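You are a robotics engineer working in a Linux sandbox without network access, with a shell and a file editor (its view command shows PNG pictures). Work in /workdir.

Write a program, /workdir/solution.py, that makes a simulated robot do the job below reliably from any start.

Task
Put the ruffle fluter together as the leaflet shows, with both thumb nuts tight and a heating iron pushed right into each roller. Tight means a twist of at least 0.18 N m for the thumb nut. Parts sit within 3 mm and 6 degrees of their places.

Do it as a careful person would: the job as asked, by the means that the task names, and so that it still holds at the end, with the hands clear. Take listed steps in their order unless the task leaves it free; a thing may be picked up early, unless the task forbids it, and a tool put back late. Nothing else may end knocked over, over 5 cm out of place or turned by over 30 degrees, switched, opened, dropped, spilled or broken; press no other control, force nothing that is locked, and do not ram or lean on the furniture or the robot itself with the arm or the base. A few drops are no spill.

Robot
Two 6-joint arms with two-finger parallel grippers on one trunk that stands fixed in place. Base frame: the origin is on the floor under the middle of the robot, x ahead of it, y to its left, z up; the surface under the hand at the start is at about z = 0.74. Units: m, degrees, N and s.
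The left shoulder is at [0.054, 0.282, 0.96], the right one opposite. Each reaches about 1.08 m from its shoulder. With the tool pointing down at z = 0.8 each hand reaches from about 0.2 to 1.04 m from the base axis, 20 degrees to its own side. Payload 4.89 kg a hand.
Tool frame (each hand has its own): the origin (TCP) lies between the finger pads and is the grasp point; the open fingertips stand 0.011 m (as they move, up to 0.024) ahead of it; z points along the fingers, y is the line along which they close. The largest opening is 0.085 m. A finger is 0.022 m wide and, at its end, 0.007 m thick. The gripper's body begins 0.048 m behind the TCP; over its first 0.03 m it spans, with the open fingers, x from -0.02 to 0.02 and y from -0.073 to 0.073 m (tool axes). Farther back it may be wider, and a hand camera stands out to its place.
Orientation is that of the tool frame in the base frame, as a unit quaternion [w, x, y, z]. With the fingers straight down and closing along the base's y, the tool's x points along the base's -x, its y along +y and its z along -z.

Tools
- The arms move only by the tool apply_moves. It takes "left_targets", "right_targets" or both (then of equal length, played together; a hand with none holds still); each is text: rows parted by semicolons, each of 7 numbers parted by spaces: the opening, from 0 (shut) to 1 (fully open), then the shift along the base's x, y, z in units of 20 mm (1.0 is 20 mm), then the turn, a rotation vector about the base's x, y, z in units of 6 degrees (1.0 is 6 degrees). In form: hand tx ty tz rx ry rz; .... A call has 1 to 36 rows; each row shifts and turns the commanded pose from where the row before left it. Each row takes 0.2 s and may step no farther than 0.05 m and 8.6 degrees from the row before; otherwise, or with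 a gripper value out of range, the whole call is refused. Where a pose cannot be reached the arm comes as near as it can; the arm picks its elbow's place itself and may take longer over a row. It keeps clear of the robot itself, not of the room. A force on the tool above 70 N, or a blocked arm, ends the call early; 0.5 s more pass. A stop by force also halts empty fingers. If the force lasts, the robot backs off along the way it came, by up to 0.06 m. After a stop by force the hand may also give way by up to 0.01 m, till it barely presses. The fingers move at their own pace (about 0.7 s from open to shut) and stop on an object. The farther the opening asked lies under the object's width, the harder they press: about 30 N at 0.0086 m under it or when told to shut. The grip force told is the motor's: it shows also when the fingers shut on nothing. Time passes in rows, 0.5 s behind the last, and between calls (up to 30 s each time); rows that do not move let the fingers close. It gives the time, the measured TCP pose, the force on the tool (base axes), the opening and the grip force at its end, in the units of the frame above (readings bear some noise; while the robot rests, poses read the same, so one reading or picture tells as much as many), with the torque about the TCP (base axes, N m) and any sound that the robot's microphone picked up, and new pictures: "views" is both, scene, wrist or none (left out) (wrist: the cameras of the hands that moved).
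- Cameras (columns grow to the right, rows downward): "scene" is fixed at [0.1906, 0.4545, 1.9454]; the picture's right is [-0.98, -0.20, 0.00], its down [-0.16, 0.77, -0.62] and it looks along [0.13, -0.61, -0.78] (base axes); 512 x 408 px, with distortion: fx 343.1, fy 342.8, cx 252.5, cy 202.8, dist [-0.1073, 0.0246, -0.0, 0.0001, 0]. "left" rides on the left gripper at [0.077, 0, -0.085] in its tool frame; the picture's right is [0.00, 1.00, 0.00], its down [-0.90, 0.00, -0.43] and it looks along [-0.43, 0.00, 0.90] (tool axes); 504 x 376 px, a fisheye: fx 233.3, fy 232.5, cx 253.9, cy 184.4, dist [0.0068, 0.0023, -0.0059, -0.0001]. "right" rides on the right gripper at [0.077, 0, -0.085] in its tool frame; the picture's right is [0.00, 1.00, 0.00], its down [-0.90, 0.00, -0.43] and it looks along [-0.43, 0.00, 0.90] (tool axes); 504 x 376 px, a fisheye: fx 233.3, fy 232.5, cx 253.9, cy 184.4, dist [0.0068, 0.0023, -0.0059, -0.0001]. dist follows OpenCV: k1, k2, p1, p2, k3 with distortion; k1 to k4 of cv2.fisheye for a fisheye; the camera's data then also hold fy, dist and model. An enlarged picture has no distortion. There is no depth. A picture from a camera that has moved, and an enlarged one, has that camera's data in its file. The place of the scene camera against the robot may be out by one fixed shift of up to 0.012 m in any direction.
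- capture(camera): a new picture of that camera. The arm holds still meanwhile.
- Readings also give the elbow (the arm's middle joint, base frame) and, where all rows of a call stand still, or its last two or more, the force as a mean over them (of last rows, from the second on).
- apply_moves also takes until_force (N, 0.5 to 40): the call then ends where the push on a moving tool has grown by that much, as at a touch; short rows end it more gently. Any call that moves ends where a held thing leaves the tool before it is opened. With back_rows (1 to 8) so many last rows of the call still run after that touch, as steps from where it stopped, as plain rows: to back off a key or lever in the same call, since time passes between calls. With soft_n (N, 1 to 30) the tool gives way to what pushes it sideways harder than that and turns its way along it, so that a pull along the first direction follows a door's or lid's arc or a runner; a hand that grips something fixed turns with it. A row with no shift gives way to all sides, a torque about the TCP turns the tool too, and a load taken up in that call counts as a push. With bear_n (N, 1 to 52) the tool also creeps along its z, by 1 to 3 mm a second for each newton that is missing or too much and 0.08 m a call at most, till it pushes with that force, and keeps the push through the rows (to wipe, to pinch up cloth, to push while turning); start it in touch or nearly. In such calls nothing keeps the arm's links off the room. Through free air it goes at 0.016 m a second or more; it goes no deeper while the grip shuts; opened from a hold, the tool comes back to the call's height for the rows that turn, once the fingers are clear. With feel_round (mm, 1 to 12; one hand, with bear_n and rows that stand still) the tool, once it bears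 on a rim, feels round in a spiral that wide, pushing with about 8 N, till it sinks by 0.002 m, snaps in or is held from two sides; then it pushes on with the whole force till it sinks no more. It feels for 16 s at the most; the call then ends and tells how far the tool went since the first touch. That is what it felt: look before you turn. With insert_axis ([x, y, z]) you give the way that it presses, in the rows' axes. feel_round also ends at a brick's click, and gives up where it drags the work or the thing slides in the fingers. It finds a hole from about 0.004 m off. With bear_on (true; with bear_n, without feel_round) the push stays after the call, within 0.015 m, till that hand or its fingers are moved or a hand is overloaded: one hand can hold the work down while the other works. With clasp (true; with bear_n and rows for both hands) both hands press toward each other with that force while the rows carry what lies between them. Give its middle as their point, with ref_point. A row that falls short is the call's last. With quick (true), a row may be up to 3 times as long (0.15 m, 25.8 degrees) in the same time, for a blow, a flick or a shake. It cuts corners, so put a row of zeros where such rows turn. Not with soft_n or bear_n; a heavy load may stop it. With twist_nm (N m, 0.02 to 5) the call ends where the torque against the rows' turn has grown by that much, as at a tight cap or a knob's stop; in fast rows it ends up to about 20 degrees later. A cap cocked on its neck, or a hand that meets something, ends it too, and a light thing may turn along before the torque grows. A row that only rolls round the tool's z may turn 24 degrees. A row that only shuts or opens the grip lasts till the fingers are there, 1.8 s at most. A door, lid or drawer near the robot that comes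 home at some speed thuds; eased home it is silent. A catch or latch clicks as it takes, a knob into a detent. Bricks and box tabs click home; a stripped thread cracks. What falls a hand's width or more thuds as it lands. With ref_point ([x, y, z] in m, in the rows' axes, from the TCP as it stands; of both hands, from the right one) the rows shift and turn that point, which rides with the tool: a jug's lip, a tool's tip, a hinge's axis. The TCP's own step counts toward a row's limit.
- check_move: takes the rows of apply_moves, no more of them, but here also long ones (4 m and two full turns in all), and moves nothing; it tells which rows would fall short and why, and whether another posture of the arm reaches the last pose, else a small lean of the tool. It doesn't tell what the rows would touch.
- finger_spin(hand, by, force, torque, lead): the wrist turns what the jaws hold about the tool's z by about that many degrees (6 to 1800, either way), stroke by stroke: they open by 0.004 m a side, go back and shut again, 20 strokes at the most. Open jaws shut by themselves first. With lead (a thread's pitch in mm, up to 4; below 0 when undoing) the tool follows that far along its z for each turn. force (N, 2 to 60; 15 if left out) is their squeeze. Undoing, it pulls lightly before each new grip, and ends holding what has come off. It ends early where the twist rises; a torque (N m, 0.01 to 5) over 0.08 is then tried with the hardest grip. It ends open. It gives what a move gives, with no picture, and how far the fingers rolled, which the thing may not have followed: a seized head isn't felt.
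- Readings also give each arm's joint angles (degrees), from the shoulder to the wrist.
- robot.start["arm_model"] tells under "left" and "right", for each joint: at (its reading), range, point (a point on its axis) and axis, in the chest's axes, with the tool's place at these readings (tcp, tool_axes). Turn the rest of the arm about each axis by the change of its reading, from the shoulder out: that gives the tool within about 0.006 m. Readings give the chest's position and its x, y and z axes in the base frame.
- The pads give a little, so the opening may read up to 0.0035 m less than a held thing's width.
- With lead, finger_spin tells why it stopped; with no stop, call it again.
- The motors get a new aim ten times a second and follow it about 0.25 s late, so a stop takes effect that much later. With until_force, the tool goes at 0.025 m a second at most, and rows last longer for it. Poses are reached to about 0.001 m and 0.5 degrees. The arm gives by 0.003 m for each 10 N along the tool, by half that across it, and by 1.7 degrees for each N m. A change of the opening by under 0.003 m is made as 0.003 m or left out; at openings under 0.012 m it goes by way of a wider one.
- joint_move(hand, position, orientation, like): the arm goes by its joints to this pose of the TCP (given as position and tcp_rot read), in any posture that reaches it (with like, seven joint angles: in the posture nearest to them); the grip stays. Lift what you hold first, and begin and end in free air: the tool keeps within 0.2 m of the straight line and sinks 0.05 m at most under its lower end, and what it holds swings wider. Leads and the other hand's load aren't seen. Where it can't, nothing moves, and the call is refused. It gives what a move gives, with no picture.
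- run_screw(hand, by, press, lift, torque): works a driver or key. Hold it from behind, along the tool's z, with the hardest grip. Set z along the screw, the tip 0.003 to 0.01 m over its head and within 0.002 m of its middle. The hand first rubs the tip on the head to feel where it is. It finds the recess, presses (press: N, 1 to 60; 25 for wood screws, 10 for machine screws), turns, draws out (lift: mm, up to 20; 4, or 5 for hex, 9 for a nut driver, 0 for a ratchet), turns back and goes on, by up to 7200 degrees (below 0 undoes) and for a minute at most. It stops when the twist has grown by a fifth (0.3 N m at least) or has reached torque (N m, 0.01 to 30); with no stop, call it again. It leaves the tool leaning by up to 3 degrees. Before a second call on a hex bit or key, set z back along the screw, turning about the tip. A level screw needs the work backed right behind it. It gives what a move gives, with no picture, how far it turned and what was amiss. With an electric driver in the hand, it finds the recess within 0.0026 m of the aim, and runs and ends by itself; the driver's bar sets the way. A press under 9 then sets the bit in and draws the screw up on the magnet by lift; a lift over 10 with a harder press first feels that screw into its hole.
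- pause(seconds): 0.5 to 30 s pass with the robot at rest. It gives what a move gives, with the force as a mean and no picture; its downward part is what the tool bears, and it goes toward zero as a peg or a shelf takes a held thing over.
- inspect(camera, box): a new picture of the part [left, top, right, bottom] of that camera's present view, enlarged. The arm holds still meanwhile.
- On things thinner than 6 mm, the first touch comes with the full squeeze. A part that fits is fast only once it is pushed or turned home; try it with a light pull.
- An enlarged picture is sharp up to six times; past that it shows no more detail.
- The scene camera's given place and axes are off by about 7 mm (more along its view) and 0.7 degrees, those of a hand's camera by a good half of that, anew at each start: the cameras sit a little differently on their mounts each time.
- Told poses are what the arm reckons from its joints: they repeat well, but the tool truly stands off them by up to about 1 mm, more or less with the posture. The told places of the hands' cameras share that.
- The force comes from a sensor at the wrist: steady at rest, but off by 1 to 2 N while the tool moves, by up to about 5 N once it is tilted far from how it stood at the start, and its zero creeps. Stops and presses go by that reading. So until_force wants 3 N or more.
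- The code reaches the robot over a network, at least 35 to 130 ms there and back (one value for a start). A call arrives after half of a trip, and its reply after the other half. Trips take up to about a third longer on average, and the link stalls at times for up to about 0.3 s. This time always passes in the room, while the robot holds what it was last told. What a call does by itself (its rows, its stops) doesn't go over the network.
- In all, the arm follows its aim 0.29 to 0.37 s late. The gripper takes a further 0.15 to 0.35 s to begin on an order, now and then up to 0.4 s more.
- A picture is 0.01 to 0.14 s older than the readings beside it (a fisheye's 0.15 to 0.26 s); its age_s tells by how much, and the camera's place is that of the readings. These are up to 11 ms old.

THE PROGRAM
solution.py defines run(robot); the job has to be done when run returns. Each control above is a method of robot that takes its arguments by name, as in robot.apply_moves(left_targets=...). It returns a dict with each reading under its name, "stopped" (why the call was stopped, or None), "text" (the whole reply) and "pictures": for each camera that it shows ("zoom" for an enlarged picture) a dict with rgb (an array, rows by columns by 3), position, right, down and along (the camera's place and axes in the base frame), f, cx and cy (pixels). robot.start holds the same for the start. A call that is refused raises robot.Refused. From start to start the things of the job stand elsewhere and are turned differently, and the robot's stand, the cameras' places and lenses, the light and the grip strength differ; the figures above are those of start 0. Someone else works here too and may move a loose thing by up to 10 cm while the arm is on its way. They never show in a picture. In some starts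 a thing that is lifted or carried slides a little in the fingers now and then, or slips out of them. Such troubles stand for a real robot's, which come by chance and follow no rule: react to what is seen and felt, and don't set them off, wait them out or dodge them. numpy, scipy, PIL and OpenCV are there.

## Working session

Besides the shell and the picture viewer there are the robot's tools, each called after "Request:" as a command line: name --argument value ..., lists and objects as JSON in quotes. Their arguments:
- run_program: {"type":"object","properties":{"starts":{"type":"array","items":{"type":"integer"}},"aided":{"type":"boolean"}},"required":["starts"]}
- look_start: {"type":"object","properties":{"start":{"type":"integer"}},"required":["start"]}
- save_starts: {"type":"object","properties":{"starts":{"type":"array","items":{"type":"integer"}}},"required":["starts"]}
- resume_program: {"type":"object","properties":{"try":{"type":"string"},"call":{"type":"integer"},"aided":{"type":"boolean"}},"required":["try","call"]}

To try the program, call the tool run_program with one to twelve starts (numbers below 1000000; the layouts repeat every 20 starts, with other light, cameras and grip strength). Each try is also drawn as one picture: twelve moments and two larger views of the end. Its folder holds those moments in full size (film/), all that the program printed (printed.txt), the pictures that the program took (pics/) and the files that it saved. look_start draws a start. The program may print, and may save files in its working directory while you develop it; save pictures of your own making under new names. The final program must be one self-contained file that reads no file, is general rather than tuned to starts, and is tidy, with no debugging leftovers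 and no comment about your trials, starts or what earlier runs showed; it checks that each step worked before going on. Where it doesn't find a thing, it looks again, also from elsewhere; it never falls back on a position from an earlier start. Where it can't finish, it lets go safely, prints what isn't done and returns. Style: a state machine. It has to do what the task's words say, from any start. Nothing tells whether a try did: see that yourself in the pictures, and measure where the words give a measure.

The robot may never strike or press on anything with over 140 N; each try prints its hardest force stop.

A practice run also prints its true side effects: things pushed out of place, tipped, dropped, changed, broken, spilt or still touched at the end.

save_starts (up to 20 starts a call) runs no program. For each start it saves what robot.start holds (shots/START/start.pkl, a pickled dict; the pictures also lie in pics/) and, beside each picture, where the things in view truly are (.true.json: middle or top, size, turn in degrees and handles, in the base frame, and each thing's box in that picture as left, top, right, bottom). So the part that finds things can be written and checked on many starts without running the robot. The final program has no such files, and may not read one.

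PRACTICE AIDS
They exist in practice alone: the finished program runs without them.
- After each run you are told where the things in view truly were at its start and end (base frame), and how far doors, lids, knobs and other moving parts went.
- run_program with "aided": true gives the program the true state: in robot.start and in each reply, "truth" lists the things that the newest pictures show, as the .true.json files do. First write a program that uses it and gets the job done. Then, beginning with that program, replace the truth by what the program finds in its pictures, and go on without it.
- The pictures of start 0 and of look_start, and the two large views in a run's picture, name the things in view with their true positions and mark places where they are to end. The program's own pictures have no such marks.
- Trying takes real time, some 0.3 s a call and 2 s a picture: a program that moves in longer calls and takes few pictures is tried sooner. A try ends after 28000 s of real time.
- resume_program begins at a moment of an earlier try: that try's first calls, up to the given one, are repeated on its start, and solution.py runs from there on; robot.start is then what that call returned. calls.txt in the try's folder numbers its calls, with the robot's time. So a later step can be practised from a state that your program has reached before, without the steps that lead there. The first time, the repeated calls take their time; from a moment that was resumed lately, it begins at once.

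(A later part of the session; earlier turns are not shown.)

```bash
cd /workdir && cat src/a_geom.py src/b_shape.py src/c_parts.py
```

```text
"""Puts the ruffle fluter together in the order of its leaflet.

The hand cameras find each part by fitting a model of its edges to enlarged pictures. For each step
a planner picks a hand and a grip; the part is measured in the fingers, lined up, felt home and
checked by eye. A part that has been moved or has slipped is sought and taken anew. `Job` is the
state machine that runs all this.
"""
import contextlib
import enum
import functools
import itertools
from dataclasses import dataclass, field, replace

import cv2
import numpy as np
from scipy.ndimage import distance_transform_edt
from scipy.spatial import ConvexHull
from scipy.spatial.transform import Rotation

MM = 1e-3
X, Y, Z = np.eye(3)


class Trouble(Exception):
    """A step did not go as meant; the job takes stock and tries again."""


class OutOfReach(Trouble):
    """An arm could not get to a pose."""


# ---------------------------------------------------------------- poses (4 x 4 matrices, metres)

def unit(v):
    v = np.asarray(v, float)
    return v / np.maximum(np.linalg.norm(v, axis=-1, keepdims=True), 1e-12)


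def make_pose(axes=np.eye(3), place=(0, 0, 0)):
    pose = np.eye(4)
    pose[:3, :3], pose[:3, 3] = axes, place
    return pose


def shift(x=0.0, y=0.0, z=0.0):
    return make_pose(place=(x, y, z))


def turn(axis, degrees):
    return make_pose(Rotation.from_rotvec(np.radians(degrees) * unit(axis)).as_matrix())


def twist(v):
    """The pose for a shift v[:3] and a rotation vector v[3:]."""
    return make_pose(cv2.Rodrigues(np.array(v[3:6], float))[0], v[:3])


def untwist(pose):
    return np.r_[pose[:3, 3], Rotation.from_matrix(pose[:3, :3]).as_rotvec()]


def inverse(pose):
    return make_pose(pose[:3, :3].T, -pose[:3, :3].T @ pose[:3, 3])


def carry(pose, points):
    return np.asarray(points) @ pose[:3, :3].T + pose[:3, 3]


def moved(pose, by):
    return shift(*by) @ pose


def swung(pose, centre, axis, degrees):
    return shift(*centre) @ turn(axis, degrees) @ moved(pose, -centre)


def at_height(pose, z):
    return moved(pose, (0, 0, z - pose[2, 3]))


def squared_up(axes):
    u, _, vt = np.linalg.svd(axes)
    return u @ vt


def gap(a, b):
    """Distance (m) and angle (degrees) between two poses."""
    v = untwist(inverse(a) @ b)
    return np.linalg.norm(v[:3]), np.degrees(np.linalg.norm(v[3:]))


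def angle_between(a, b):
    return np.degrees(np.arccos(np.clip(unit(a) @ unit(b), -1, 1)))


def heading(v):
    return np.degrees(np.arctan2(v[1], v[0]))


def between(a, b, share):
    """The pose that lies that share of the straight way from a to b."""
    spin = Rotation.from_matrix(b[:3, :3] @ a[:3, :3].T).as_rotvec()
    return make_pose(Rotation.from_rotvec(spin * share).as_matrix() @ a[:3, :3],
                     a[:3, 3] + share * (b[:3, 3] - a[:3, 3]))


# ---------------------------------------------------------------- shapes

class Shape:
    """A rigid thing: convex solids, which hide and obstruct, and the edges that pictures show.

    It is built from figures in millimetres and answers in metres."""

    def __init__(self, spacing, stretch=1.0):
        self.spacing, self.scale = spacing, stretch * MM
        self.solids, self.corners, self.ribs, self.rods = [], [], [], []
        self.points, self.tangents, self.lines = [], [], []

    def solid(self, corners):
        corners = np.array(corners, float) * self.scale
        planes = np.unique(np.round(ConvexHull(corners).equations, 7), axis=0)
        self.solids.append(planes)
        self.corners.append(corners)
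        touching = np.abs(corners @ planes[:, :3].T + planes[:, 3]) < 1e-6
        for i, j in itertools.combinations(range(len(corners)), 2):
            if (touching[i] & touching[j]).sum() > 1:
                count = 2 + int(np.linalg.norm(corners[i] - corners[j]) / (5 * MM))
                self.ribs += list(np.linspace(corners[i], corners[j], count))

    def block(self, xs, ys, zs):
        self.solid(list(itertools.product(xs, ys, zs)))

    def edge(self, a, b, line=False):
        """A straight edge, or a thin painted line."""
        a, b = np.array(a, float), np.array(b, float)
        n = max(1, int(np.linalg.norm(b - a) / self.spacing + 0.37))
        self.points += list((a + np.outer((np.arange(n) + 0.5) / n, b - a)) * self.scale)
        self.tangents += [unit(b - a)] * n
        self.lines += [line] * n

    def path(self, points, closed=False, line=False):
        points = list(points) + [points[0]] * closed
            self.edge(a, b, line)

    def arc(self, centre, u, v, radius, degrees=360):
        n = max(degrees // 30, int(radius * np.radians(degrees) / self.spacing + 0.37))
        for a in np.radians((np.arange(n) + 0.5) / n * degrees):
            self.points.append((centre + radius * (np.cos(a) * u + np.sin(a) * v)) * self.scale)
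            self.tangents.append(np.cos(a) * v - np.sin(a) * u)
            self.lines.append(False)

    def box(self, xs, ys, zs):
        self.block(xs, ys, zs)
        ring = [(xs[0], ys[0]), (xs[1], ys[0]), (xs[1], ys[1]), (xs[0], ys[1])]
        for z in zs:
            self.path([(*p, z) for p in ring], closed=True)
        for p in ring:
            self.edge((*p, zs[0]), (*p, zs[1]))

    def rod(self, a, b, radius, end_radius=None, rims=(True, True)):
        """A cylinder or cone from a to b."""
        a, b = np.array(a, float), np.array(b, float)
        radii = radius, end_radius or radius
        u = unit(np.cross(b - a, Y))
        v = np.cross(unit(b - a), u)
        ring = [np.cos(t) * u + np.sin(t) * v for t in np.arange(12) * np.pi / 6]
        self.solid([c + r * d for c, r in zip((a, b), radii) for d in ring])
        share = np.arange(0.5, max(1, int(np.linalg.norm(b - a) / self.spacing + 0.37)))
        share /= len(share)
        self.rods += [np.r_[(a + s * (b - a)) * MM, unit(b - a), np.interp(s, (0, 1), radii) * MM]
                      for s in share]
        for centre, r, shown in zip((a, b), radii, rims):
            if shown:
                self.arc(centre, u, v, r)

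    def finish(self):
        faces = np.arange(max(map(len, self.solids)))
        self.solids = np.array([planes[faces % len(planes)] for planes in self.solids])
        self.bounds = np.array([(c.min(0), c.max(0)) for c in self.corners])
        self.ribs = np.unique(np.round(self.ribs, 6), axis=0)
        self.points, self.tangents = np.array(self.points), np.array(self.tangents)
        self.lines, self.rods = np.array(self.lines), np.reshape(self.rods, (-1, 7))
        self.hull = np.vstack(self.corners)
        self.middle = (self.hull.min(0) + self.hull.max(0)) / 2
        self.size = np.ptp(self.hull, axis=0)
        self.radius = np.linalg.norm(self.hull - self.middle, axis=1).max()
        return self

    def hides(self, points, eye, skin=0.25 * MM):
        """Which points lie behind a solid for an eye at that place."""
        normals, offsets = self.solids[..., :3], self.solids[..., 3] + skin
        outside = np.tensordot(points, normals, (1, 2)) + offsets
        rate = (normals @ eye + offsets) - outside
        rate[np.abs(rate) < 1e-12] = 1e-12
        crossing = -outside / rate
        enter = np.where(rate < 0, crossing, 0).max(2)
        leave = np.where(rate > 0, crossing, 1).min(2)
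        return (enter < leave).any(1)

    def distance(self, points, most):
        """A lower bound of the points' least distance from the solids, negative inside."""
        points = points[(np.abs(points - self.middle) < self.size / 2 + most).all(1)]
        near = ((points[:, None] > self.bounds[:, 0] - most) & (points[:, None] < self.bounds[:, 1] + most)).all(2)
        which, solid = np.nonzero(near)
        heights = np.einsum("nfk,nk->nf", self.solids[solid, :, :3], points[which]) + self.solids[solid, :, 3]
        return heights.max(1).min(initial=most)

    def outline(self, eye):
        """The edge points, their directions and their kind, as an eye at that place sees them."""
        centres, axes, radii = self.rods[:, :3], self.rods[:, 3:6], self.rods[:, 6:]
        side = unit(np.cross(axes, eye - centres)) * radii
        points = np.vstack([self.points, centres + side, centres - side])
        tangents = np.vstack([self.tangents, axes, axes])
        lines = np.r_[self.lines, np.zeros(2 * len(axes), bool)]
        across = np.linalg.norm(np.cross(tangents, unit(points - eye)), axis=1) > 0.2
        seen = across & ~self.hides(points, eye)
        return points[seen], tangents[seen], lines[seen]


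def separation(shape, pose, other, other_pose, most):
    """The distance between two shapes, if it is under `most`."""
    into = inverse(other_pose) @ pose
    if np.linalg.norm(carry(into, shape.middle) - other.middle) > shape.radius + other.radius + most:
        return most
    return min(other.distance(carry(into, shape.ribs), most),
               shape.distance(carry(inverse(into), other.ribs), most))


def hidden(points, eye, bodies):
    """Which points lie behind one of the bodies, each a shape and its pose."""
    covered = np.zeros(len(points), bool)
    for shape, pose in bodies:
        back = inverse(pose)
        local, local_eye = carry(back, points), carry(back, eye)
        off = np.linalg.norm(np.cross(unit(local - local_eye), shape.middle - local_eye), axis=1)
        near = ~covered & (off < shape.radius)
        if near.any():
            covered[near] = shape.hides(local[near], local_eye)
    return covered


# ---------------------------------------------------------------- the fluter and the gripper
# The fluter's axes: x along the rollers towards the crank, y to the rear, z up from the table.

FORK, STUD, STUD_TOP = 58, 19, 131


def frame_shape(spacing):
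    shape = Shape(spacing)

    def ring(x0, x1, y0, y1, z):
        return [(x0, y0, z), (x1, y0, z), (x1, y1, z), (x0, y1, z)]

    shape.block((-85, 85), (-70, 46), (0, 11.5))
    shape.path(ring(-84.7, 84.7, -69.6, 45.6, 11.5), closed=True)
    shape.path(ring(-80, 80, -65, 41, 12), closed=True, line=True)
    for side in (-1, 1):
        x = side * FORK
        for y in (-57, 33):
            shape.arc(np.array([side * 73, y, 13.1]), X, Y, 3.7)
        shape.block((x - 6, x + 6), (-25, 25), (12, 33.8))
        shape.path(ring(x - 6, x + 6, -25, 25, 12), closed=True)
        shape.path(ring(x - 6, x + 6, -12, 12, 33.8), closed=True)
        for rear in (-1, 1):
            foot = ring(x - 5.95, x + 5.95, rear * 12, rear * 25, 33.8)
            neck = ring(x - 5.95, x + 5.95, rear * 12, rear * 25, 104.8)
            head = ring(x - 4.05, x + 4.05, rear * 14, rear * 25, 108.8)
            shape.solid(foot + neck + head)
            shape.path(neck[3:] + neck[:3])
            shape.path(head, closed=True)
            for k in range(4):
                shape.path([foot[k] if k < 2 else (*foot[k][:2], 12), neck[k], head[k]])
        for px, py, foot, tip in ((x, STUD, 108.8, STUD_TOP - 0.2), (x, -STUD, 108.8, 117.8),
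                                  (side * 20, -45, 12, 29.9)):
            shape.rod((px, py, foot), (px, py, tip - 1.2), 3, rims=(False, True))
            shape.arc(np.array([px, py, tip]), X, Y, 1.8)
    return shape.finish()


def slider_shape(height, groove_below, groove_above, stretch=1.0):
    """A block with two flanges at either end, which runs between the posts of a fork."""
    shape = Shape(1.8, stretch)
    half, slot, core, end, groove = 9.4, 6.45, 11.55, 15.95, 7.3
    shape.block((-half, half), (-core, core), (groove * groove_below, height - groove * groove_above))
    for rear in (-1, 1):
        shape.block((-half, half), (rear * groove, rear * core), (0, height))
        for side in (-1, 1):
            shape.block((side * slot, side * half), (rear * core, rear * end), (0, height))
        corners = [(x, rear * y) for x, y in ((-half, end), (-slot, end), (-slot, core),
                                              (slot, core), (slot, end), (half, end))]
        for corner in corners:
            shape.edge((*corner, 0), (*corner, height))
        for z, grooved in ((0, groove_below), (height, groove_above)):
            inner = rear * groove * grooved
            shape.path([(*p, z) for p in [(-half, inner), *corners, (half, inner)]], closed=grooved)
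    for z, grooved, inward in ((0, groove_below, Z), (height, groove_above, -Z)):
        for side in (-1, 1) if grooved else ():
            shape.arc(np.array([side * half, 0, z]), Y, inward, groove, 180)
    return shape.finish()


def roller_shape(barrel=True, crank=False):
    shape = Shape(3.2)
    if barrel:
        shape.rod((-47, 0, 0), (47, 0, 0), 14.5)
        shape.spacing = 1.6
        for side in (-1, 1):
            shape.rod((side * 47, 0, 0), (side * 72, 0, 0), 6.85, rims=(False, True))
            shape.arc(side * 72 * X, Y, Z, 4.5)
    if crank:
        shape.spacing = 1.5
        half = [(6.5, 8.2), (8.4, 6.3), (5.7, -30.1), (3.8, -32)]
        faces = [[(x, y, z) for y, z in half] + [(x, -y, z) for y, z in half[::-1]] for x in (72, 76.7)]
        shape.solid(faces[0] + faces[1])
        for face in faces:
            shape.path(face, closed=True)
        shape.rod((76.7, 0, -27.1), (97.5, 0, -27.1), 4.1, 6.5, rims=(False, False))
        shape.rod((97.5, 0, -27.1), (107.8, 0, -27.1), 6.5, rims=(False, True))
        shape.arc(np.array([110.3, 0, -27.1]), Y, Z, 3)
    return shape.finish()


def iron_shape(with_rod=True, tip_spacing=2):
    """Its origin is at the shoulder of the handle."""
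    shape = Shape(2)
    shape.rod((-23.2, 0, 0), (0, 0, 0), 6.9)
    shape.arc(-25.2 * X, Y, Z, 4.9)
    if with_rod:
        shape.rod((0, 0, 0), (100, 0, 0), 4, rims=(False, False))
        shape.spacing = tip_spacing
        shape.arc(100 * X, Y, Z, 4)
        shape.arc(101 * X, Y, Z, 2.5)
    return shape.finish()


def yoke_shape():
    shape = Shape(2.5)
    shape.box((-69.9, 69.9), (-26.9, 26.9), (0, 6.8))
    shape.box((-24.6, 24.6), (-7, 7), (6.8, 26.3))
    for side, rear in itertools.product((-1, 1), repeat=2):
        shape.arc(np.array([side * FORK, rear * STUD, 6.9]), X, Y, 3.7)
    return shape.finish()


def nut_shape():
    shape = Shape(1.5)
    shape.rod((0, 0, 0.2), (0, 0, 4.8), 7)
    shape.rod((0, 0, 5.4), (0, 0, 15.3), 12.7, rims=(True, False))
    shape.arc(16 * Z, X, Y, 12)
    for z in (0, 16):
        shape.arc(z * Z, X, Y, 3.2)
    return shape.finish()


def feed_shape():
    shape = Shape(2.5)
    shape.box((-35.9, 35.9), (-14.9, 14.9), (0, 47.9))
    for side in (-1, 1):
        shape.box((side * 32.1, side * 35.9), (-14.9, 14.9), (47.9, 53.7))
        for z in (0, 47.9):
            shape.arc(np.array([side * 20, 0, z]), X, Y, 3.6)
    return shape.finish()


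def rack_shape():
    shape = Shape(4)
    shape.box((-50, 50), (-85, 115), (0, 7.7))
    for side in (-1, 1):
        rail = side * 25.2, side * 34.9
        shape.box(rail, (-85, 115), (7.7, 29.8))
        for middle, spread, top in ((-60, 17.7, 41), (0, 17.7, 41), (52.3, 7, 35.3), (97.5, 7, 35.3)):
            for y in (middle - spread, middle + spread):
                shape.box(rail, (y - 1.9, y + 1.9), (29.8, top))
    return shape.finish()


FULL_OPENING = 85 * MM
CAMERA = make_pose(np.array([[0, -0.9026, -0.4305], [1, 0, 0], [0, -0.4305, 0.9026]]), (0.077, 0, -0.085))


def tip_reach(opening):
    """How far the fingertips stand ahead of the TCP."""
    return np.interp(opening / MM, (0, 18, 30, 38, 51, 62, 72, 85),
                     (24.0, 24.1, 23.4, 22.6, 20.6, 18.4, 15.6, 10.8)) * MM


@functools.lru_cache(maxsize=None)
def gripper_shape(opening_mm, as_seen=False):
    """The room that the gripper needs, or the gripper as its own camera sees it."""
    shape = Shape(5)
    half, tip = opening_mm / 2, tip_reach(opening_mm * MM) / MM
    driver = np.interp(opening_mm, (0, 42, 85), (57, 63, 64)), np.interp(opening_mm, (0, 42, 85), (-64, -76, -88))

    def link(width, *joints):
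        shape.solid([(x, side * y + dy, z + dz) for y, z in joints for x in (-width, width)
                     for dy, dz in ((-6.5, 0), (0, 6.5), (6.5, 0), (0, -6.5))])

    for side in (-1, 1):
        shape.solid([(sx * x, side * y, z) for sx in (-1, 1) for y in (half, half + 7)
                     for x, z in ((8, tip), (11, tip - 3), (11, tip - 38))])
        shape.block((-8, 8), (side * (half + 7), side * (half + 14)), (tip - 45, tip - 6))
        link(19.5, (12.7, -77), (half + 9, tip - 44))
        link(14, (half + 9, tip - 44), (half + 27, tip - 51))
        link(14, (half + 27, tip - 51), driver)
    palm = (21, -54 if as_seen else -48), (44, -82), (60, -100)
    shape.solid([(x, side * y, z) for x in (-19.5, 19.5) for side in (-1, 1) for y, z in palm])
    shape.rod((0, 0, -96), (0, 0, -290), 41)
    shape.block((-56, -29), (-18, 18), (-118, -79))
    if not as_seen:
        shape.block((64, 101), (-15, 15), (-119, -87))
    return shape.finish()


@functools.lru_cache(maxsize=None)
def joint_shape():
    """Room for a joint of the wrist."""
    shape = Shape(5)
    shape.solid([np.roll((0, a * 34, b * 55), k) for a in (-1, 1) for b in (-1, 1) for k in range(3)])
    return shape.finish()
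```

```bash
cd /workdir && cat src/cc_kinds.py src/e_arm.py
```

```text
# ---------------------------------------------------------------- the parts and their order

@dataclass
class Grip:
    """A way to hold a part: the tool's pose in the part's axes."""
    tool: np.ndarray
    width: float
    cost: float = 0.0
    shape: Shape = None    # the part as it shows in this grip, if that differs from its own shape


@dataclass(eq=False)
class Kind:
    name: str
    shape: Shape
    tints: tuple
    ups: tuple = (Z,)             # the part's directions that can point up at rest
    usual: int = 1                # so many of these are likely
    twins: tuple = (np.eye(4),)   # moves that leave the part as it was
    grips: tuple = ()
    untinted: Shape = None        # a piece of it that shows none of its tints

    def lying(self, up, level, middle, yaw):
        """The pose of the part at rest on that level, with that direction up."""
        axis = np.cross(up, Z)
        pose = turn(Z, yaw) @ turn(axis if axis.any() else X, angle_between(up, Z)) @ shift(*-self.shape.middle)
        return moved(pose, (*middle[:2], level - carry(pose, self.shape.hull)[:, 2].min()))


def grips_across(closings, width, centre, depths, cost=0.0, shape=None):
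    """Grips that close along those directions and come from all round. `depths` tell how far the
    fingertips pass the centre, the firmest first."""
    grips = []
    for closing, angle, depth in itertools.product(closings, range(0, 360, 15), depths):
        approach = carry(turn(closing, angle), Z if abs(closing[2]) < 1e-6 else np.cross(X, closing))
        place = np.multiply(centre, MM) + approach * (depth * MM - tip_reach(width * MM))
        grips.append(Grip(make_pose(np.column_stack([np.cross(closing, approach), closing, approach]), place),
                          width * MM, cost + 0.4 * (depths[0] - depth), shape))
    return grips


def all_round(axis, step=15):
    return [turn(axis, angle) for angle in range(0, 360, step)]


def radial(axis):
    return [carry(spin, Y) for spin in all_round(axis)]


def flips(middle, axes=(X, Y, Z)):
    """No move, and half turns about those axes through the middle."""
    return [np.eye(4), *(swung(np.eye(4), middle, axis, 180) for axis in axes)]


def slider_kind(name, tint, height, below, above, give=0.0):
    """`give` tells by how much (mm) the fingers squash it."""
    shape, alike = slider_shape(height, below, above), below == above
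    grips = [grip for axis, width, cost in ((X, 18.8, 0), (Y, 31.9, 1), (Z, height, 2))
             for grip in grips_across((axis, -axis), width, (0, 0, height / 2), (4.5, 2, 0, -2.5), cost,
                                      slider_shape(height, below, above, 1 - axis * give / width))]
    return Kind(name, shape, (tint,), ups=(Z, X, Y) if alike else (Z, -Z, X, Y), usual=1 if alike else 2,
                twins=flips(shape.middle, (X, Y, Z) if alike else (Z,)), grips=grips)


END_FOR_END = (np.eye(4), turn(Z, 180))
BARREL_GRIPS = [grip for x in (0, -18, 18, -35, 35)
                for grip in grips_across(radial(X), 29, (x, 0, 0), (9, 6, 3), cost=abs(x) / 2)]

FRAME = Kind("frame", frame_shape(3), ("green",))
RACK = Kind("rack", rack_shape(), ("table",))
HALF = slider_kind("half bearing", "copper", 16, False, True)
DOUBLE = slider_kind("double bearing", "grey", 30, True, True)
BUFFER = slider_kind("rubber buffer", "red", 14, False, False, give=0.85)
CRANK_ARM = Kind("crank", roller_shape(barrel=False, crank=True), ("green", "grey", "brown"))
CRANK = Kind("crank roller", roller_shape(crank=True), ("brass",), grips=BARREL_GRIPS,
             ups=(unit(Z + 0.147 * X), unit(Y + 0.25 * Z), unit(0.25 * Z - Y)))
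PLAIN = Kind("plain roller", roller_shape(), ("brass",), grips=BARREL_GRIPS,
             twins=[flip @ spin for flip in END_FOR_END for spin in all_round(X)])
# A yoke that lies on its handle is stood on an edge, from where it tips the right way up.
YOKE = Kind("yoke", yoke_shape(), ("green", "brass"), twins=END_FOR_END,
            ups=(Z, -Z, unit(Y - 1.04 * Z), unit(X + 0.6 * Z), unit(Y + 0.8 * Z)),
            grips=grips_across((Y, -Y), 14, (0, 0, 16.5), (5.5, 3.5))
            + grips_across((Y, -Y), 53.8, (0, 0, 3.4), (9, 5), cost=10)
            + [grip for y in (-20, 20) for grip in grips_across((Z, -Z), 6.8, (0, y, 3.4), (5,), cost=10)])
NUT = Kind("thumb nut", nut_shape(), ("brass",), ups=(Z, -Z, X), twins=all_round(Z),
           grips=grips_across(radial(Z), 25.4, (0, 0, 10), (5, 3, 1, -1))
           + grips_across((Z, -Z), 16, (0, 0, 8), (5, 2), cost=2))
FEED = Kind("feed block", feed_shape(), ("brown", "grey", "brass"), ups=(Z, Y, X, -Z), twins=END_FOR_END,
            grips=grips_across((X, -X), 71.8, (0, 0, 27), (0, -4, -8))
            + grips_across((Y, -Y), 29.8, (0, 0, 27), (0, -4, -8), cost=1))
# An iron is best held so that the camera looks along it from behind the handle.
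IRON = Kind("heating iron", iron_shape(), ("grey",), twins=all_round(X),
            untinted=iron_shape(with_rod=False),
            grips=[replace(grip, cost=grip.cost + (angle_between(grip.tool[:3, 0], -X) > 90) * 8
                           + abs(angle_between(grip.tool[:3, 2], X) - 60) / 3)
                   for grip in grips_across(radial(X), 13.9, (-14.5, 0, 0), (7, 4, 1.5), shape=iron_shape(tip_spacing=0.5))])


@dataclass(eq=False)
class Step:
    """A part and its place in the fluter's axes."""
    name: str
    kind: Kind
    place: np.ndarray
    lead_in: float            # how far before its place the part is lined up
    may_slide: float = 0.0    # how far before its place it may be let go
    way_in: np.ndarray = field(default_factory=lambda: -Z)
    screwed: bool = False
    centred: bool = False
    cost: float = 0.0         # what a move to this place leaves to be done

    def before(self, distance):
        return moved(self.place, -distance * self.way_in)

    def short_by(self, pose):
        """How far a part at that pose has yet to go."""
        return (self.place - pose)[:3, 3] @ self.way_in

    def is_under_way(self, pose):
        """Whether a part at that pose is in its place or on the way into it."""
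        distance, angle = gap(self.before(np.clip(self.short_by(pose), 0, self.lead_in - 5 * MM)), pose)
        return distance < 2.5 * MM and angle < 9

    def is_home(self, pose):
        distance, angle = gap(self.place, pose)
        return distance < 2.5 * MM and angle < 5

    def variants(self):
        return [replace(self, place=self.place @ twin) for twin in self.kind.twins]


def leaflet_steps():
    def at(x, y, z):
        return shift(x * MM, y * MM, z * MM)

    def pair(name, kind, y, z, lead_in, may_slide=0, spin=np.eye(4)):
        return [Step(f"{side} {name}", kind, at(x, y, z) @ spin, lead_in * MM, may_slide * MM, screwed=kind is NUT)
                for side, x in (("left", -FORK), ("right", FORK))]

    return [
        *pair("lower half bearing", HALF, 0, 34, 102, 34),
        Step("crank roller", CRANK, at(0, 0, 49.8), 25 * MM, centred=True),
        *pair("double bearing", DOUBLE, 0, 50, 86, 14),
        Step("plain roller", PLAIN, at(0, 0, 79.8), 25 * MM, centred=True),
        *pair("upper half bearing", HALF, 0, 96, 56, 18, turn(X, 180)),
        *pair("rubber buffer", BUFFER, 0, 96, 40, 6),
        Step("yoke", YOKE, at(0, 0, 110), 27 * MM),
        *pair("thumb nut", NUT, STUD, 117, 32),
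        Step("feed block", FEED, at(0, -45, 12), 26 * MM),
        Step("lower heating iron", IRON, at(-71.8, 0, 49.8), 108 * MM, way_in=X),
        Step("upper heating iron", IRON, at(-71.8, 0, 79.8), 108 * MM, way_in=X),
    ]


# ---------------------------------------------------------------- arms

DOWN = np.diag([-1.0, 1.0, -1.0])


def tool_axes(yaw, lean):
    """Fingers down, turned by yaw (degrees) and then leant by the rotation vector `lean`."""
    return Rotation.from_rotvec(lean).as_matrix() @ turn(Z, yaw)[:3, :3] @ DOWN


class Arm:
    """One arm with its gripper and camera."""

    LONGEST, SHORTEST, OFFSET, WRIST, HAND = 0.812, 0.2, 0.134, 0.1, 0.242

    def __init__(self, robot, side):
        self.robot, self.side = robot, side
        self.sign = 1 if side == "left" else -1
        self.base = np.add(robot.start["chest position"], robot.start["arm_model"][side]["point"][0])
        self.home = make_pose(DOWN, (0.42, self.sign * 0.58, 1.1))
        self.lens = robot.start["pictures"][side]
        self.sight = Sight()
        self.told_camera = CAMERA
        self.asked = FULL_OPENING
        self.still = False
        self.missed = []    # tool poses that it could not get to, or at which it got no grip
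        self.read(robot.start)

    def read(self, reply):
        w, x, y, z = reply[self.side + "_tcp_rot"]
        self.told = make_pose(Rotation.from_quat([x, y, z, w]).as_matrix(), reply[self.side + "_position"])
        self.opening = reply[self.side + "_grip_width"]
        self.twist = reply[self.side + "_ft_torque"][2]
        return reply

    @property
    def pose(self):
        return moved(self.told, self.sight.offset)

    def linkage(self, pose):
        """The middles of the two inner wrist joints, and the roll and bend (degrees), at a tool pose."""
        outer = pose[:3, 3] - self.HAND * pose[:3, 2]
        pan = np.radians(self.bearing(outer))
        across = np.array([-np.sin(pan), np.cos(pan), 0])
        forward = unit(np.cross(pose[:3, 2], across))
        middle = outer - self.WRIST * forward
        roll = np.degrees(np.arctan2(pose[:3, 1] @ forward, -pose[:3, 0] @ forward))
        return middle, middle + self.sign * self.OFFSET * across, roll, angle_between(pose[:3, 2], across) - 90

    def slack(self, pose):
        """How far (m) the pose lies inside the arm's range; negative if outside."""
        _, inner, roll, bend = self.linkage(pose)
        span = np.linalg.norm(inner - self.base)
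        return min(self.LONGEST - span, span - self.SHORTEST, (170 - abs(roll)) * 2 * MM, (65 - abs(bend)) * 2 * MM)

    def misses(self, pose):
        return sum(distance < 0.06 and angle < 25 for distance, angle in (gap(pose, other) for other in self.missed))

    def bodies(self, pose, opening):
        """The gripper and the wrist at a tool pose."""
        return [(gripper_shape(round(min(opening, FULL_OPENING) / MM)), pose),
                *((joint_shape(), shift(*joint)) for joint in self.linkage(pose)[:2])]

    def bearing(self, place):
        """The direction (degrees) in which the arm stretches to that place."""
        out = (np.asarray(place) - self.base)[:2]
        return heading(out) + self.sign * np.degrees(np.arcsin(min(1, self.OFFSET / np.linalg.norm(out))))

    def yaw_and_lean(self, pose):
        lean = unit(np.cross(-Z, pose[:3, 2])) * np.radians(angle_between(-Z, pose[:3, 2]))
        yaw = heading(-Rotation.from_rotvec(-lean).apply(pose[:3, 0]))
        roll = self.linkage(pose)[2]
        near = self.bearing(pose[:3, 3] - self.HAND * pose[:3, 2]) - roll
        return near + (yaw - near + 180) % 360 - 180, lean

    def way(self, start, end, step):
        """Poses from start to end on a straight line, turning so that the wrist stays in its range."""
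        (yaw0, lean0), (yaw1, lean1) = self.yaw_and_lean(start), self.yaw_and_lean(end)
        degrees = abs(yaw1 - yaw0) + np.degrees(np.linalg.norm(lean1 - lean0))
        n = int(max(gap(start, end)[0] / step, degrees / 8)) + 1
        return [make_pose(tool_axes(yaw0 + s * (yaw1 - yaw0), lean0 + s * (lean1 - lean0)),
                          start[:3, 3] + s * (end[:3, 3] - start[:3, 3])) for s in np.arange(1, n + 1) / n]

    def play(self, poses, **options):
        """Runs through the poses. Gives the reason if the robot stopped on the way."""
        rows, last = [], self.pose
        for pose in poses:
            spin = Rotation.from_matrix(pose[:3, :3] @ last[:3, :3].T).as_rotvec(degrees=True)
            row = (self.asked / FULL_OPENING, *(pose[:3, 3] - last[:3, 3]) / 0.02, *spin / 6)
            rows.append(" ".join(f"{v:.5f}" for v in row))
            last = pose
        self.still = False
        for first in range(0, len(rows), 36):
            targets = {self.side + "_targets": ";".join(rows[first:first + 36])}
            stopped = self.read(self.robot.apply_moves(**targets, **options))["stopped"]
            if stopped:
                return stopped
        return None

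    def move(self, *waypoints, step=0.04, **options):
        poses, last = [], self.pose
        for waypoint in waypoints:
            poses += self.way(last, waypoint, step)
            last = waypoint
        return self.play(poses, **options)

    def go(self, *waypoints, step=0.04):
        """A move through free air."""
        stopped = self.move(*waypoints, step=step)
        if not stopped and gap(self.pose, waypoints[-1])[0] > 5 * MM:
            stopped = self.move(waypoints[-1], step=step)
        if stopped:
            raise Trouble(f"the {self.side} hand was stopped: {stopped}")
        if gap(self.pose, waypoints[-1])[0] > 8 * MM:
            self.missed.append(waypoints[-1])
            raise OutOfReach(f"the {self.side} hand fell short of its aim")

    def feel(self, pose, force):
        """A slow move that ends at a touch. Gives the reason if it ended early."""
        return self.move(pose, step=5 * MM, until_force=force)

    def wriggle(self, way):
        """Presses along that way and feels round until the held part sinks in."""
        self.play([self.pose] * 2, bear_n=10, feel_round=2, insert_axis=[float(v) for v in way])

    def spin(self, torque, pitch):
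        """Screws on what lies between the fingers, for a minute at most. Gives whether it has got stiff."""
        reply = self.read(self.robot.finger_spin(hand=self.side, by=1800, torque=torque, lead=pitch))
        self.asked, self.still = self.opening, False
        return bool(reply["stopped"])

    def wrench(self, enough):
        """One slow clockwise stroke, in the hardest grip, on what stands between the open fingers.
        Gives the twist (N m) that it bore; the stroke ends early where that is enough."""
        self.rest()
        opening, twists, most = self.asked, [self.twist], 0
        self.set_opening(0)
        while most < enough and len(twists) <= 10:
            self.play([swung(self.pose, self.pose[:3, 3], Z, -6)])
            twists.append(self.twist)
            most = max(most, np.mean(twists[-2:]) - twists[0])
        self.set_opening(opening)
        return most

    def trim(self, pose, within=0.4 * MM):
        """Goes to a pose close by and takes out the small error that the joints' friction leaves."""
        for _ in range(4):
            distance, angle = gap(self.pose, pose)
            if distance < within and angle < 0.3:
                return
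            self.go(pose, step=0.01)

    def set_opening(self, opening):
        self.asked = float(np.clip(opening, 0, FULL_OPENING))
        self.play([self.pose] * 3)

    def rest(self):
        if not self.still:
            self.read(self.robot.pause(seconds=0.6))
            self.still = True

    def camera(self, pose):
        return pose @ self.told_camera @ self.sight.mount

    def look(self, points, margin):
        """An enlarged picture of the points and of what lies within that margin of them."""
        self.rest()
        local = carry(inverse(self.camera(self.pose)), np.reshape(points, (-1, 3)))
        rays = np.arccos(unit(local)[:, 2:]) * unit(local[:, :2])
        spread = np.arctan(margin / np.linalg.norm(local, axis=1, keepdims=True))
        low, high = self.lens["f"] * (rays - spread).min(0), self.lens["f"] * (rays + spread).max(0)
        centre, half = (self.lens["cx"], self.lens["cy"]) + (low + high) / 2, max(42, (high - low).max() / 2)
        size = np.array(self.lens["rgb"].shape[1::-1])
        centre = np.clip(centre, 40, size - 40)
        box = np.r_[np.maximum(centre - half, 0), np.minimum(centre + half, size)]
        reply = self.robot.inspect(camera=self.side, box=[int(round(v)) for v in box])
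        view = View(reply["pictures"]["zoom"], self.sight)
        self.told_camera = make_pose(CAMERA[:3, :3], carry(inverse(self.told), view.told[:3, 3]))
        view.gripper = gripper_shape(round(self.opening / MM), True), self.pose
        return view

    def viewpoint(self, point, distance, slant, azimuth=0):
        """The tool pose from which the camera sees the point from that distance, clear of the fingers,
        on a ray that leaves the vertical by `slant`, towards `azimuth` off the arm's own bearing."""
        facing = turn(Z, self.bearing(point) + azimuth)
        axes = (facing @ turn(Y, 9.5 - slant))[:3, :3] @ DOWN
        return make_pose(axes, point - distance * carry(facing @ turn(Y, -slant), -Z) - axes @ CAMERA[:3, 3])
```

```bash
cd /workdir && cat src/d_view.py
```

```text
# ---------------------------------------------------------------- pictures

# Colours as (log red / green, log green / blue), counted from the colour of the table.
TINTS = {
    "table": ((0, 0), (0.04, 0.09), (-0.02, -0.07)),
    "copper": ((0.22, 0.15), (0.4, 0.3), (0.55, 0.48)),
    "red": ((0.45, -0.12), (0.65, -0.14)),
    "brass": ((-0.1, 0.2), (-0.04, 0.35), (0.02, 0.55), (0.12, 0.8)),
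    "green": ((-0.3, -0.2), (-0.42, -0.22)),
    "grey": ((-0.21, -0.31), (-0.12, -0.22)),
    "brown": ((0.01, -0.19), (0.11, -0.1)),
}


@functools.lru_cache(maxsize=None)
def tint_chart():
    """The number of the nearest tint for each colour, in steps of 0.01 from -1.28 on."""
    colours = np.stack(np.meshgrid(*[np.arange(-128, 128) / 100] * 2, indexing="ij"), -1)
    return np.argmin([np.linalg.norm(colours[:, :, None] - samples, axis=3).min(2)
                      for samples in TINTS.values()], axis=0).astype(np.uint8)


def disc(radius):
    return cv2.getStructuringElement(cv2.MORPH_ELLIPSE, (2 * int(round(radius)) + 1,) * 2)


@dataclass
class Sight:
    """What has been learnt of a camera: how it sits on its mount, how far its arm stands off the
    places that it tells, and how it shows the table."""
    mount: np.ndarray = field(default_factory=lambda: np.eye(4))
    offset: np.ndarray = field(default_factory=lambda: np.zeros(3))
    table_colour: np.ndarray = None

    def learn_colour(self, views):
        colours = np.vstack([v.colours[::6, ::6].reshape(-1, 2) for v in views])
        warm = colours[:, 1] > np.percentile(colours[:, 1], (3, 80)).mean()
        self.table_colour = np.median(colours[warm], axis=0)


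class View:
    """An enlarged picture and its camera."""

    def __init__(self, picture, sight):
        axes = squared_up(np.array([picture[k] for k in ("right", "down", "along")], float).T)
        self.told, self.sight = make_pose(axes, picture["position"]), sight
        self.f, self.centre = picture["f"], np.array([picture["cx"], picture["cy"]])
        self.rgb = np.asarray(picture["rgb"])
        self.size = np.array(self.rgb.shape[1::-1])
        self.tone = cv2.GaussianBlur(np.log(self.rgb.astype(np.float32) + 25), (0, 0), 0.7)
        self.gripper, self.hiders = None, []
        self._responses = {}

    @property
    def pose(self):
        return moved(self.told, self.sight.offset) @ self.sight.mount

    @property
    def eye(self):
        return self.pose[:3, 3]

    def pixels(self, in_camera):
        return self.centre + self.f * in_camera[..., :2] / np.maximum(in_camera[..., 2:], 1e-3)

    def project(self, points):
        return self.pixels(carry(inverse(self.pose), points))

    def on_level(self, pixels, z):
        """Where the rays through these pixels meet the level z."""
        flat = (np.asarray(pixels, float) - self.centre) / self.f
        rays = np.concatenate([flat, np.ones_like(flat[..., :1])], -1) @ self.pose[:3, :3].T
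        return self.eye + rays * (z - self.eye[2]) / np.minimum(rays[..., 2:], -1e-3)

    def scale(self, point):
        """Pixels for each metre at that point."""
        return self.f / max(carry(inverse(self.pose), point)[2], 0.01)

    def inside(self, pixels, margin=3):
        return ((pixels >= margin) & (pixels < self.size - 1 - margin)).all(-1)

    def sample(self, image, pixels):
        grid = np.asarray(pixels, np.float32).reshape(len(pixels), -1, 2)
        values = cv2.remap(image, grid, None, cv2.INTER_LINEAR, borderMode=cv2.BORDER_REPLICATE)
        return values.reshape(*np.shape(pixels)[:-1], -1)

    def edges(self, shape, pose, margin=3):
        """The shape's edge points that this picture shows: (points, pixels, normals, lines)."""
        points, tangents, lines = shape.outline(carry(inverse(pose), self.eye))
        world = carry(pose, points)
        pixels = self.project(world)
        along = unit(self.project(carry(pose, points + 0.1 * MM * tangents)) - pixels)
        keep = self.inside(pixels, margin)
        keep[keep] = ~hidden(world[keep], self.eye, self.hiders)
        return points[keep], pixels[keep], (along[:, ::-1] * (1, -1))[keep], lines[keep]

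    def contours(self):
        """How clearly an edge runs through each pixel (0 to 1), and the direction across it."""
        gx, gy = (cv2.Sobel(self.tone, cv2.CV_32F, *d, scale=1 / 8) for d in ((1, 0), (0, 1)))
        xx, yy, xy = (cv2.GaussianBlur((a * b).sum(2), (0, 0), 0.8) for a, b in ((gx, gx), (gy, gy), (gx, gy)))
        strength = np.sqrt(np.hypot(xx - yy, 2 * xy))
        return np.clip((strength - 1.5 * np.median(strength)) / 0.035, 0, 1), np.arctan2(2 * xy, xx - yy) / 2

    def responses(self, spread):
        """For each of eight directions, how clearly an edge of that direction runs near each pixel."""
        if spread not in self._responses:
            clear, direction = self.contours
            maps = [255 * clear * np.cos(direction - k * np.pi / 8) ** 12 for k in range(8)]
            self._responses = {spread: np.array([cv2.dilate(m.astype(np.uint8), disc(spread)) for m in maps])}
        return self._responses[spread]

    @property
    def colours(self):
        return -np.diff(np.log(cv2.GaussianBlur(self.rgb.astype(np.float32), (0, 0), 1) + 8), axis=2)

    def tints(self):
        cells = np.clip((self.colours - self.sight.table_colour) * 100 + 128.5, 0, 255).astype(int)
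        return tint_chart()[cells[..., 0], cells[..., 1]]

    def showing(self, *tints):
        return np.array([name in tints for name in TINTS], np.uint8)[self.tints]

    def silhouette(self, bodies, grown=0):
        mask = np.zeros(self.size[::-1], np.uint8)
        for shape, pose in bodies:
            for corners in shape.corners:
                local = carry(inverse(self.pose) @ pose, corners)
                if local[:, 2].min() > 0.01:
                    cv2.fillConvexPoly(mask, cv2.convexHull(np.round(self.pixels(local)).astype(np.int32)), 1)
        return cv2.dilate(mask, disc(grown))

    def bare(self, level):
        """Where the picture shows bare table."""
        mm = MM * self.scale(self.on_level(self.size / 2, level))
        return cv2.morphologyEx(self.showing("table"), cv2.MORPH_OPEN, disc(5 * mm))

    def patches(self, tints, level, longest, known):
        """The patches of those tints, other than the known bodies, laid on a level: (middle, heading,
        length, width). A patch that is too long is cut up along its edges."""
        mm = MM * self.scale(self.on_level(self.size / 2, level))
        mask = cv2.morphologyEx(self.showing(*tints) & ~self.silhouette(known, mm), cv2.MORPH_OPEN, disc(0.7 * mm))
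        mask = cv2.morphologyEx(mask, cv2.MORPH_CLOSE, disc(3 * mm))
        for _ in range(2):
            too_long = np.zeros_like(mask)
            for contour in cv2.findContours(mask, cv2.RETR_EXTERNAL, cv2.CHAIN_APPROX_SIMPLE)[0]:
                outline = self.on_level(contour[:, 0], level)[:, :2].astype(np.float32)
                middle, sides, angle = cv2.minAreaRect(outline)
                if max(sides) > longest:
                    cv2.drawContours(too_long, [contour], 0, 1, -1)
                else:
                    yield np.array([*middle, level]), angle + 90 * (sides[1] > sides[0]), max(sides), min(sides)
            mask = cv2.morphologyEx(too_long & mask & (self.contours[0] < 0.5), cv2.MORPH_OPEN, disc(0.7 * mm))

    def depths(self, things):
        """For each pixel, how far ahead the nearest of the things is."""
        depths = np.full(self.size[::-1], 9, np.float32)
        for thing in things:
            into = inverse(self.pose) @ thing.pose
            for corners, planes in zip(thing.kind.shape.corners, thing.kind.shape.solids):
                outline = cv2.convexHull(np.round(self.pixels(carry(into, corners))).astype(np.int32))
                rows, columns = np.nonzero(cv2.fillConvexPoly(np.zeros(depths.shape, np.uint8), outline, 1))
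                rays = np.column_stack([columns - self.centre[0], rows - self.centre[1], np.full(len(rows), self.f)]) / self.f
                facing = (planes @ inverse(into))[(planes @ inverse(into))[:, 3] > 0]
                entries = facing[:, 3] / np.maximum(-rays @ facing[:, :3].T, 1e-3)
                depths[rows, columns] = np.minimum(depths[rows, columns], entries.max(1, initial=0))
        return depths

    def stands_out(self, kind, pose):
        """How much more of a part's silhouette shows its tints than of the band round it."""
        def share(mask):
            return coloured[mask].sum() / max(mask.sum(), 1)

        mm = MM * self.scale(carry(pose, kind.shape.middle))
        coloured, unhidden = self.showing(*kind.tints), self.silhouette(self.hiders) == 0
        inner = self.silhouette([(kind.shape, pose)])
        band = cv2.dilate(inner, disc(5 * mm)) > cv2.dilate(inner, disc(1.5 * mm))
        untinted = self.silhouette([(kind.untinted, pose)] if kind.untinted else [])
        return share(inner > untinted) - share(band & unhidden) - share(untinted > 0)


def direction_bins(normals):
    return np.round(np.arctan2(normals[..., 1], normals[..., 0]) / (np.pi / 8)).astype(int) % 8


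class Witness:
    """Tells how much a picture speaks (0 to 1) for something of certain tints, besides the known things."""

    def __init__(self, view, tints, things):
        self.view, self.depths = view, view.depths(things)
        self.evidence = np.zeros_like(self.depths)
        for tint in tints:
            alike = view.depths([thing for thing in things if tint in thing.kind.tints])
            self.evidence += view.showing(tint) * np.where(alike < np.minimum(self.depths + 3 * MM, 9), 0.4, 1)
        self.depths[view.silhouette([view.gripper]) > 0] = 0

    def weigh(self, points, read):
        """The mean, for each row of points, of what `read` gives at their pixels. Hidden points tell little."""
        local = carry(inverse(self.view.pose), points)
        pixels = self.view.pixels(local)
        shown = self.view.inside(pixels) & (local[..., 2] < self.view.sample(self.depths, pixels)[..., 0])
        return np.where(shown, read(pixels), 0.1).mean(1)

    def colour(self, points, blur):
        blurred = cv2.GaussianBlur(self.evidence, (0, 0), blur)
        return self.weigh(points, lambda pixels: self.view.sample(blurred, pixels)[..., 0])

    def edges(self, points, tangents, blur):
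        def read(pixels):
            along = self.view.project(points + MM * tangents) - pixels
            columns, rows = np.moveaxis(np.clip(np.round(pixels), 0, self.view.size - 1).astype(int), -1, 0)
            return self.view.responses(round(blur))[direction_bins(along[..., ::-1] * (1, -1)), rows, columns] / 255

        return self.weigh(points, read)


@dataclass
class Matches:
    """Edge points of a shape and the lines in a picture on which they were found."""
    view: View
    points: np.ndarray
    normals: np.ndarray
    offsets: np.ndarray
    weights: np.ndarray

    def errors(self, pose, camera):
        pixels = self.view.pixels(carry(inverse(camera) @ pose, self.points))
        return (pixels * self.normals).sum(1) - self.offsets


def match_edges(view, shape, pose, reach):
    """Looks across each edge, up to `reach` pixels either way, for the best step in colour."""
    points, pixels, normals, lines = view.edges(shape, pose)
    if not len(points):
        return Matches(view, points, normals, np.zeros(0), np.zeros(0))
    steps = np.arange(-np.ceil(reach) - 3, np.ceil(reach) + 3.1, 0.5)
    along = normals[:, ::-1] * (1, -1)
    grid = (pixels[:, None, None] + steps[:, None, None] * normals[:, None, None]
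            + np.array([-2, -1, 0, 1, 2])[:, None] * along[:, None, None])
    profile = view.sample(view.tone, grid).mean(2)
    step = np.linalg.norm(profile[:, 5:-3] - profile[:, 3:-5], axis=2)
    yellow = profile[..., 0] - profile[..., 2]
    ridge = np.maximum(yellow[:, 4:-4] - (yellow[:, :-8] + yellow[:, 8:]) / 2, 0) / 2
    strength, steps = np.where(lines[:, None], ridge, step), steps[4:-4]
    before, here, after = strength[:, :-2], strength[:, 1:-1], strength[:, 2:]
    merit = np.sqrt(np.minimum(here, 0.12)) * np.exp(-0.5 * (steps[1:-1] / (0.7 * reach)) ** 2)
    merit = np.where((here >= before) & (here > after), merit, 0)
    rows, best = np.arange(len(points)), merit.argmax(1)
    before, here, after = before[rows, best], here[rows, best], after[rows, best]
    found = steps[1:-1][best] + 0.25 * (before - after) / np.minimum(before - 2 * here + after, -1e-6)
    weights = np.clip((here - 0.008) / 0.03, 0, 1) * (merit[rows, best] > 0)
    found = np.where(weights > 0, found, 0)
    return Matches(view, points, normals, (pixels * normals).sum(1) + found, weights)


def robust_step(errors_of, values, weights, scale, pull):
    """One Gauss-Newton step on the weighted errors; `pull` holds each value near zero."""
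    errors = errors_of(values)
    jacobian = np.array([(errors_of(values + d) - errors) / 1e-6 for d in np.eye(len(values)) * 1e-6]).T
    change = np.zeros(len(values))
    for _ in range(4):
        w = weights / (1 + ((errors + jacobian @ change) / scale) ** 2) ** 2
        normal = jacobian.T @ (jacobian * w[:, None]) + np.diag(pull ** 2)
        change = -np.linalg.solve(normal, jacobian.T @ (w * errors) + pull ** 2 * values)
    return values + change


@dataclass
class Fit:
    pose: np.ndarray
    share: float    # of the shape's visible edges, the share that the pictures bear out
    merit: float    # the edge points borne out, less those that are not


def judge(views, shape, pose):
    good = count = 0
    for view in views:
        tolerance = max(1.2, 0.3 * MM * view.scale(carry(pose, shape.middle)))
        m = match_edges(view, shape, pose, tolerance + 0.8)
        columns, rows = np.round(view.project(carry(pose, m.points))).astype(int).T
        askew = view.contours[1][rows, columns] - np.arctan2(m.normals[:, 1], m.normals[:, 0])
        good += m.weights @ ((np.abs(m.errors(pose, view.pose)) < tolerance) & (np.abs(np.sin(askew)) < 0.42))
        count += len(m.weights)
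    return Fit(pose, float(good / max(count, 25)), float(2 * good - count))


def best(fits):
    return max(fits, key=lambda fit: fit.merit)


def refine(views, shape, start, leeway, reach, axes=np.eye(3), centre=None):
    """Fits the pose to the pictures. `leeway` tells how far it may shift along the axes (mm) and turn
    about them (degrees), round the centre or its middle; edges are sought up to `reach` from the start's."""
    leeway = np.r_[np.multiply(leeway[:3], MM), np.radians(leeway[3:])]
    free = np.eye(6)[leeway > 0]
    middle = carry(start, shape.middle)
    pivot = make_pose(axes, middle if centre is None else centre)
    rest = inverse(pivot) @ start
    values = np.zeros(len(free))

    def place(trial):
        return pivot @ twist(trial @ free) @ rest

    for share in (1, 1, 0.6, 0.35, 0.2, 0.1, 0.1):
        reaches = [max(2.0, share * reach * v.scale(middle)) for v in views]
        found = [match_edges(v, shape, place(values), r) for v, r in zip(views, reaches)]

        def errors_of(trial):
            return np.concatenate([m.errors(place(trial), m.view.pose) for m in found])

        scale = np.concatenate([np.full(len(m.weights), 0.45 * r) for m, r in zip(found, reaches)])
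        weights = np.concatenate([m.weights for m in found])
        values = robust_step(errors_of, values, weights, scale, 2 / (free @ leeway))
    return place(values)


def sweep(view, shape, pose, radius, spread=1):
    """Slides the shape's outline over the picture. Gives its scores and the shifts in pixels."""
    _, pixels, normals, _ = view.edges(shape, pose, margin=-radius)
    stride = 2 * spread
    offsets = np.arange(-(radius // stride), radius // stride + 1) * stride
    shifts = np.stack(np.meshgrid(offsets, offsets), -1).reshape(-1, 2)
    every = max(1, len(pixels) // 160)
    pixels, bins = np.round(pixels[::every]).astype(int), direction_bins(normals[::every])
    if len(pixels) < 12:
        return np.zeros(len(shifts)), shifts
    width, height = view.size
    columns = np.clip(pixels[:, :1] + offsets, 0, width - 1)
    rows = np.clip(pixels[:, 1:] + offsets, 0, height - 1) + bins[:, None] * height
    scores = view.responses(spread).ravel().take(rows[:, :, None] * width + columns[:, None, :])
    return scores.mean(0).ravel() / 255, shifts


def fits_from(views, shape, starts, leeway, slide=0.0, rough=1.5 * MM, tries=3, **pivot):
    """The fits that grow from the most promising starts. Each may first be slid level by up to
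    `slide`; one of them should then be right to about `rough`."""
    ranked = []
    for start in starts:
        score = 0
        for k, view in enumerate(views):
            middle = carry(start, shape.middle)
            scale = view.scale(middle)
            spread = int(np.clip(round(rough * scale / 1.5), 1, 8))
            scores, shifts = sweep(view, shape, start, int(slide * scale) * (k == 0), spread)
            score += scores.max()
            if k == 0 and slide:
                start = moved(start, view.on_level(view.project(middle) + shifts[scores.argmax()], middle[2]) - middle)
        ranked.append((score, start))
    ranked.sort(key=lambda item: -item[0])
    return [judge(views, shape, refine(views, shape, start, leeway, 1.5 * rough, **pivot)) for _, start in ranked[:tries]]


def best_fit(*arguments, **options):
    return best(fits_from(*arguments, **options))


def calibrate(views, frame):
    """Learns from pictures of the frame how their camera sits. Gives the frame's pose."""
    shape, sight = FRAME.shape, views[0].sight
    fits = [best_fit([view], shape, [moved(frame, depth * MM * view.pose[:3, 2]) for depth in range(-20, 21, 5)],
                     (3, 3, 4, 1, 1, 1), slide=20 * MM, rough=2.5 * MM) for view in views]
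    found = [match_edges(view, shape, fit.pose, 2) for view, fit in zip(views, fits) if fit.share > 0.6]
    if len(found) < 4:
        raise Trouble("the frame does not show clearly enough to measure it")

    def frame_at(values):
        return frame @ twist((*values[6:9], 0, 0, values[9]))

    def errors_of(values):
        return np.concatenate([m.errors(frame_at(values), m.view.told @ twist(values[:6])) for m in found])

    values, weights = np.zeros(10), np.concatenate([m.weights for m in found])
    leeway = np.repeat((MM, 0.002, 5 * MM, 0.02), (3, 3, 3, 1))
    for scale in (60, 20, 6, 3, 3):
        values = robust_step(errors_of, values, weights, scale, 2 / leeway)
    sight.mount = twist(values[:6])
    return frame_at(values)
```

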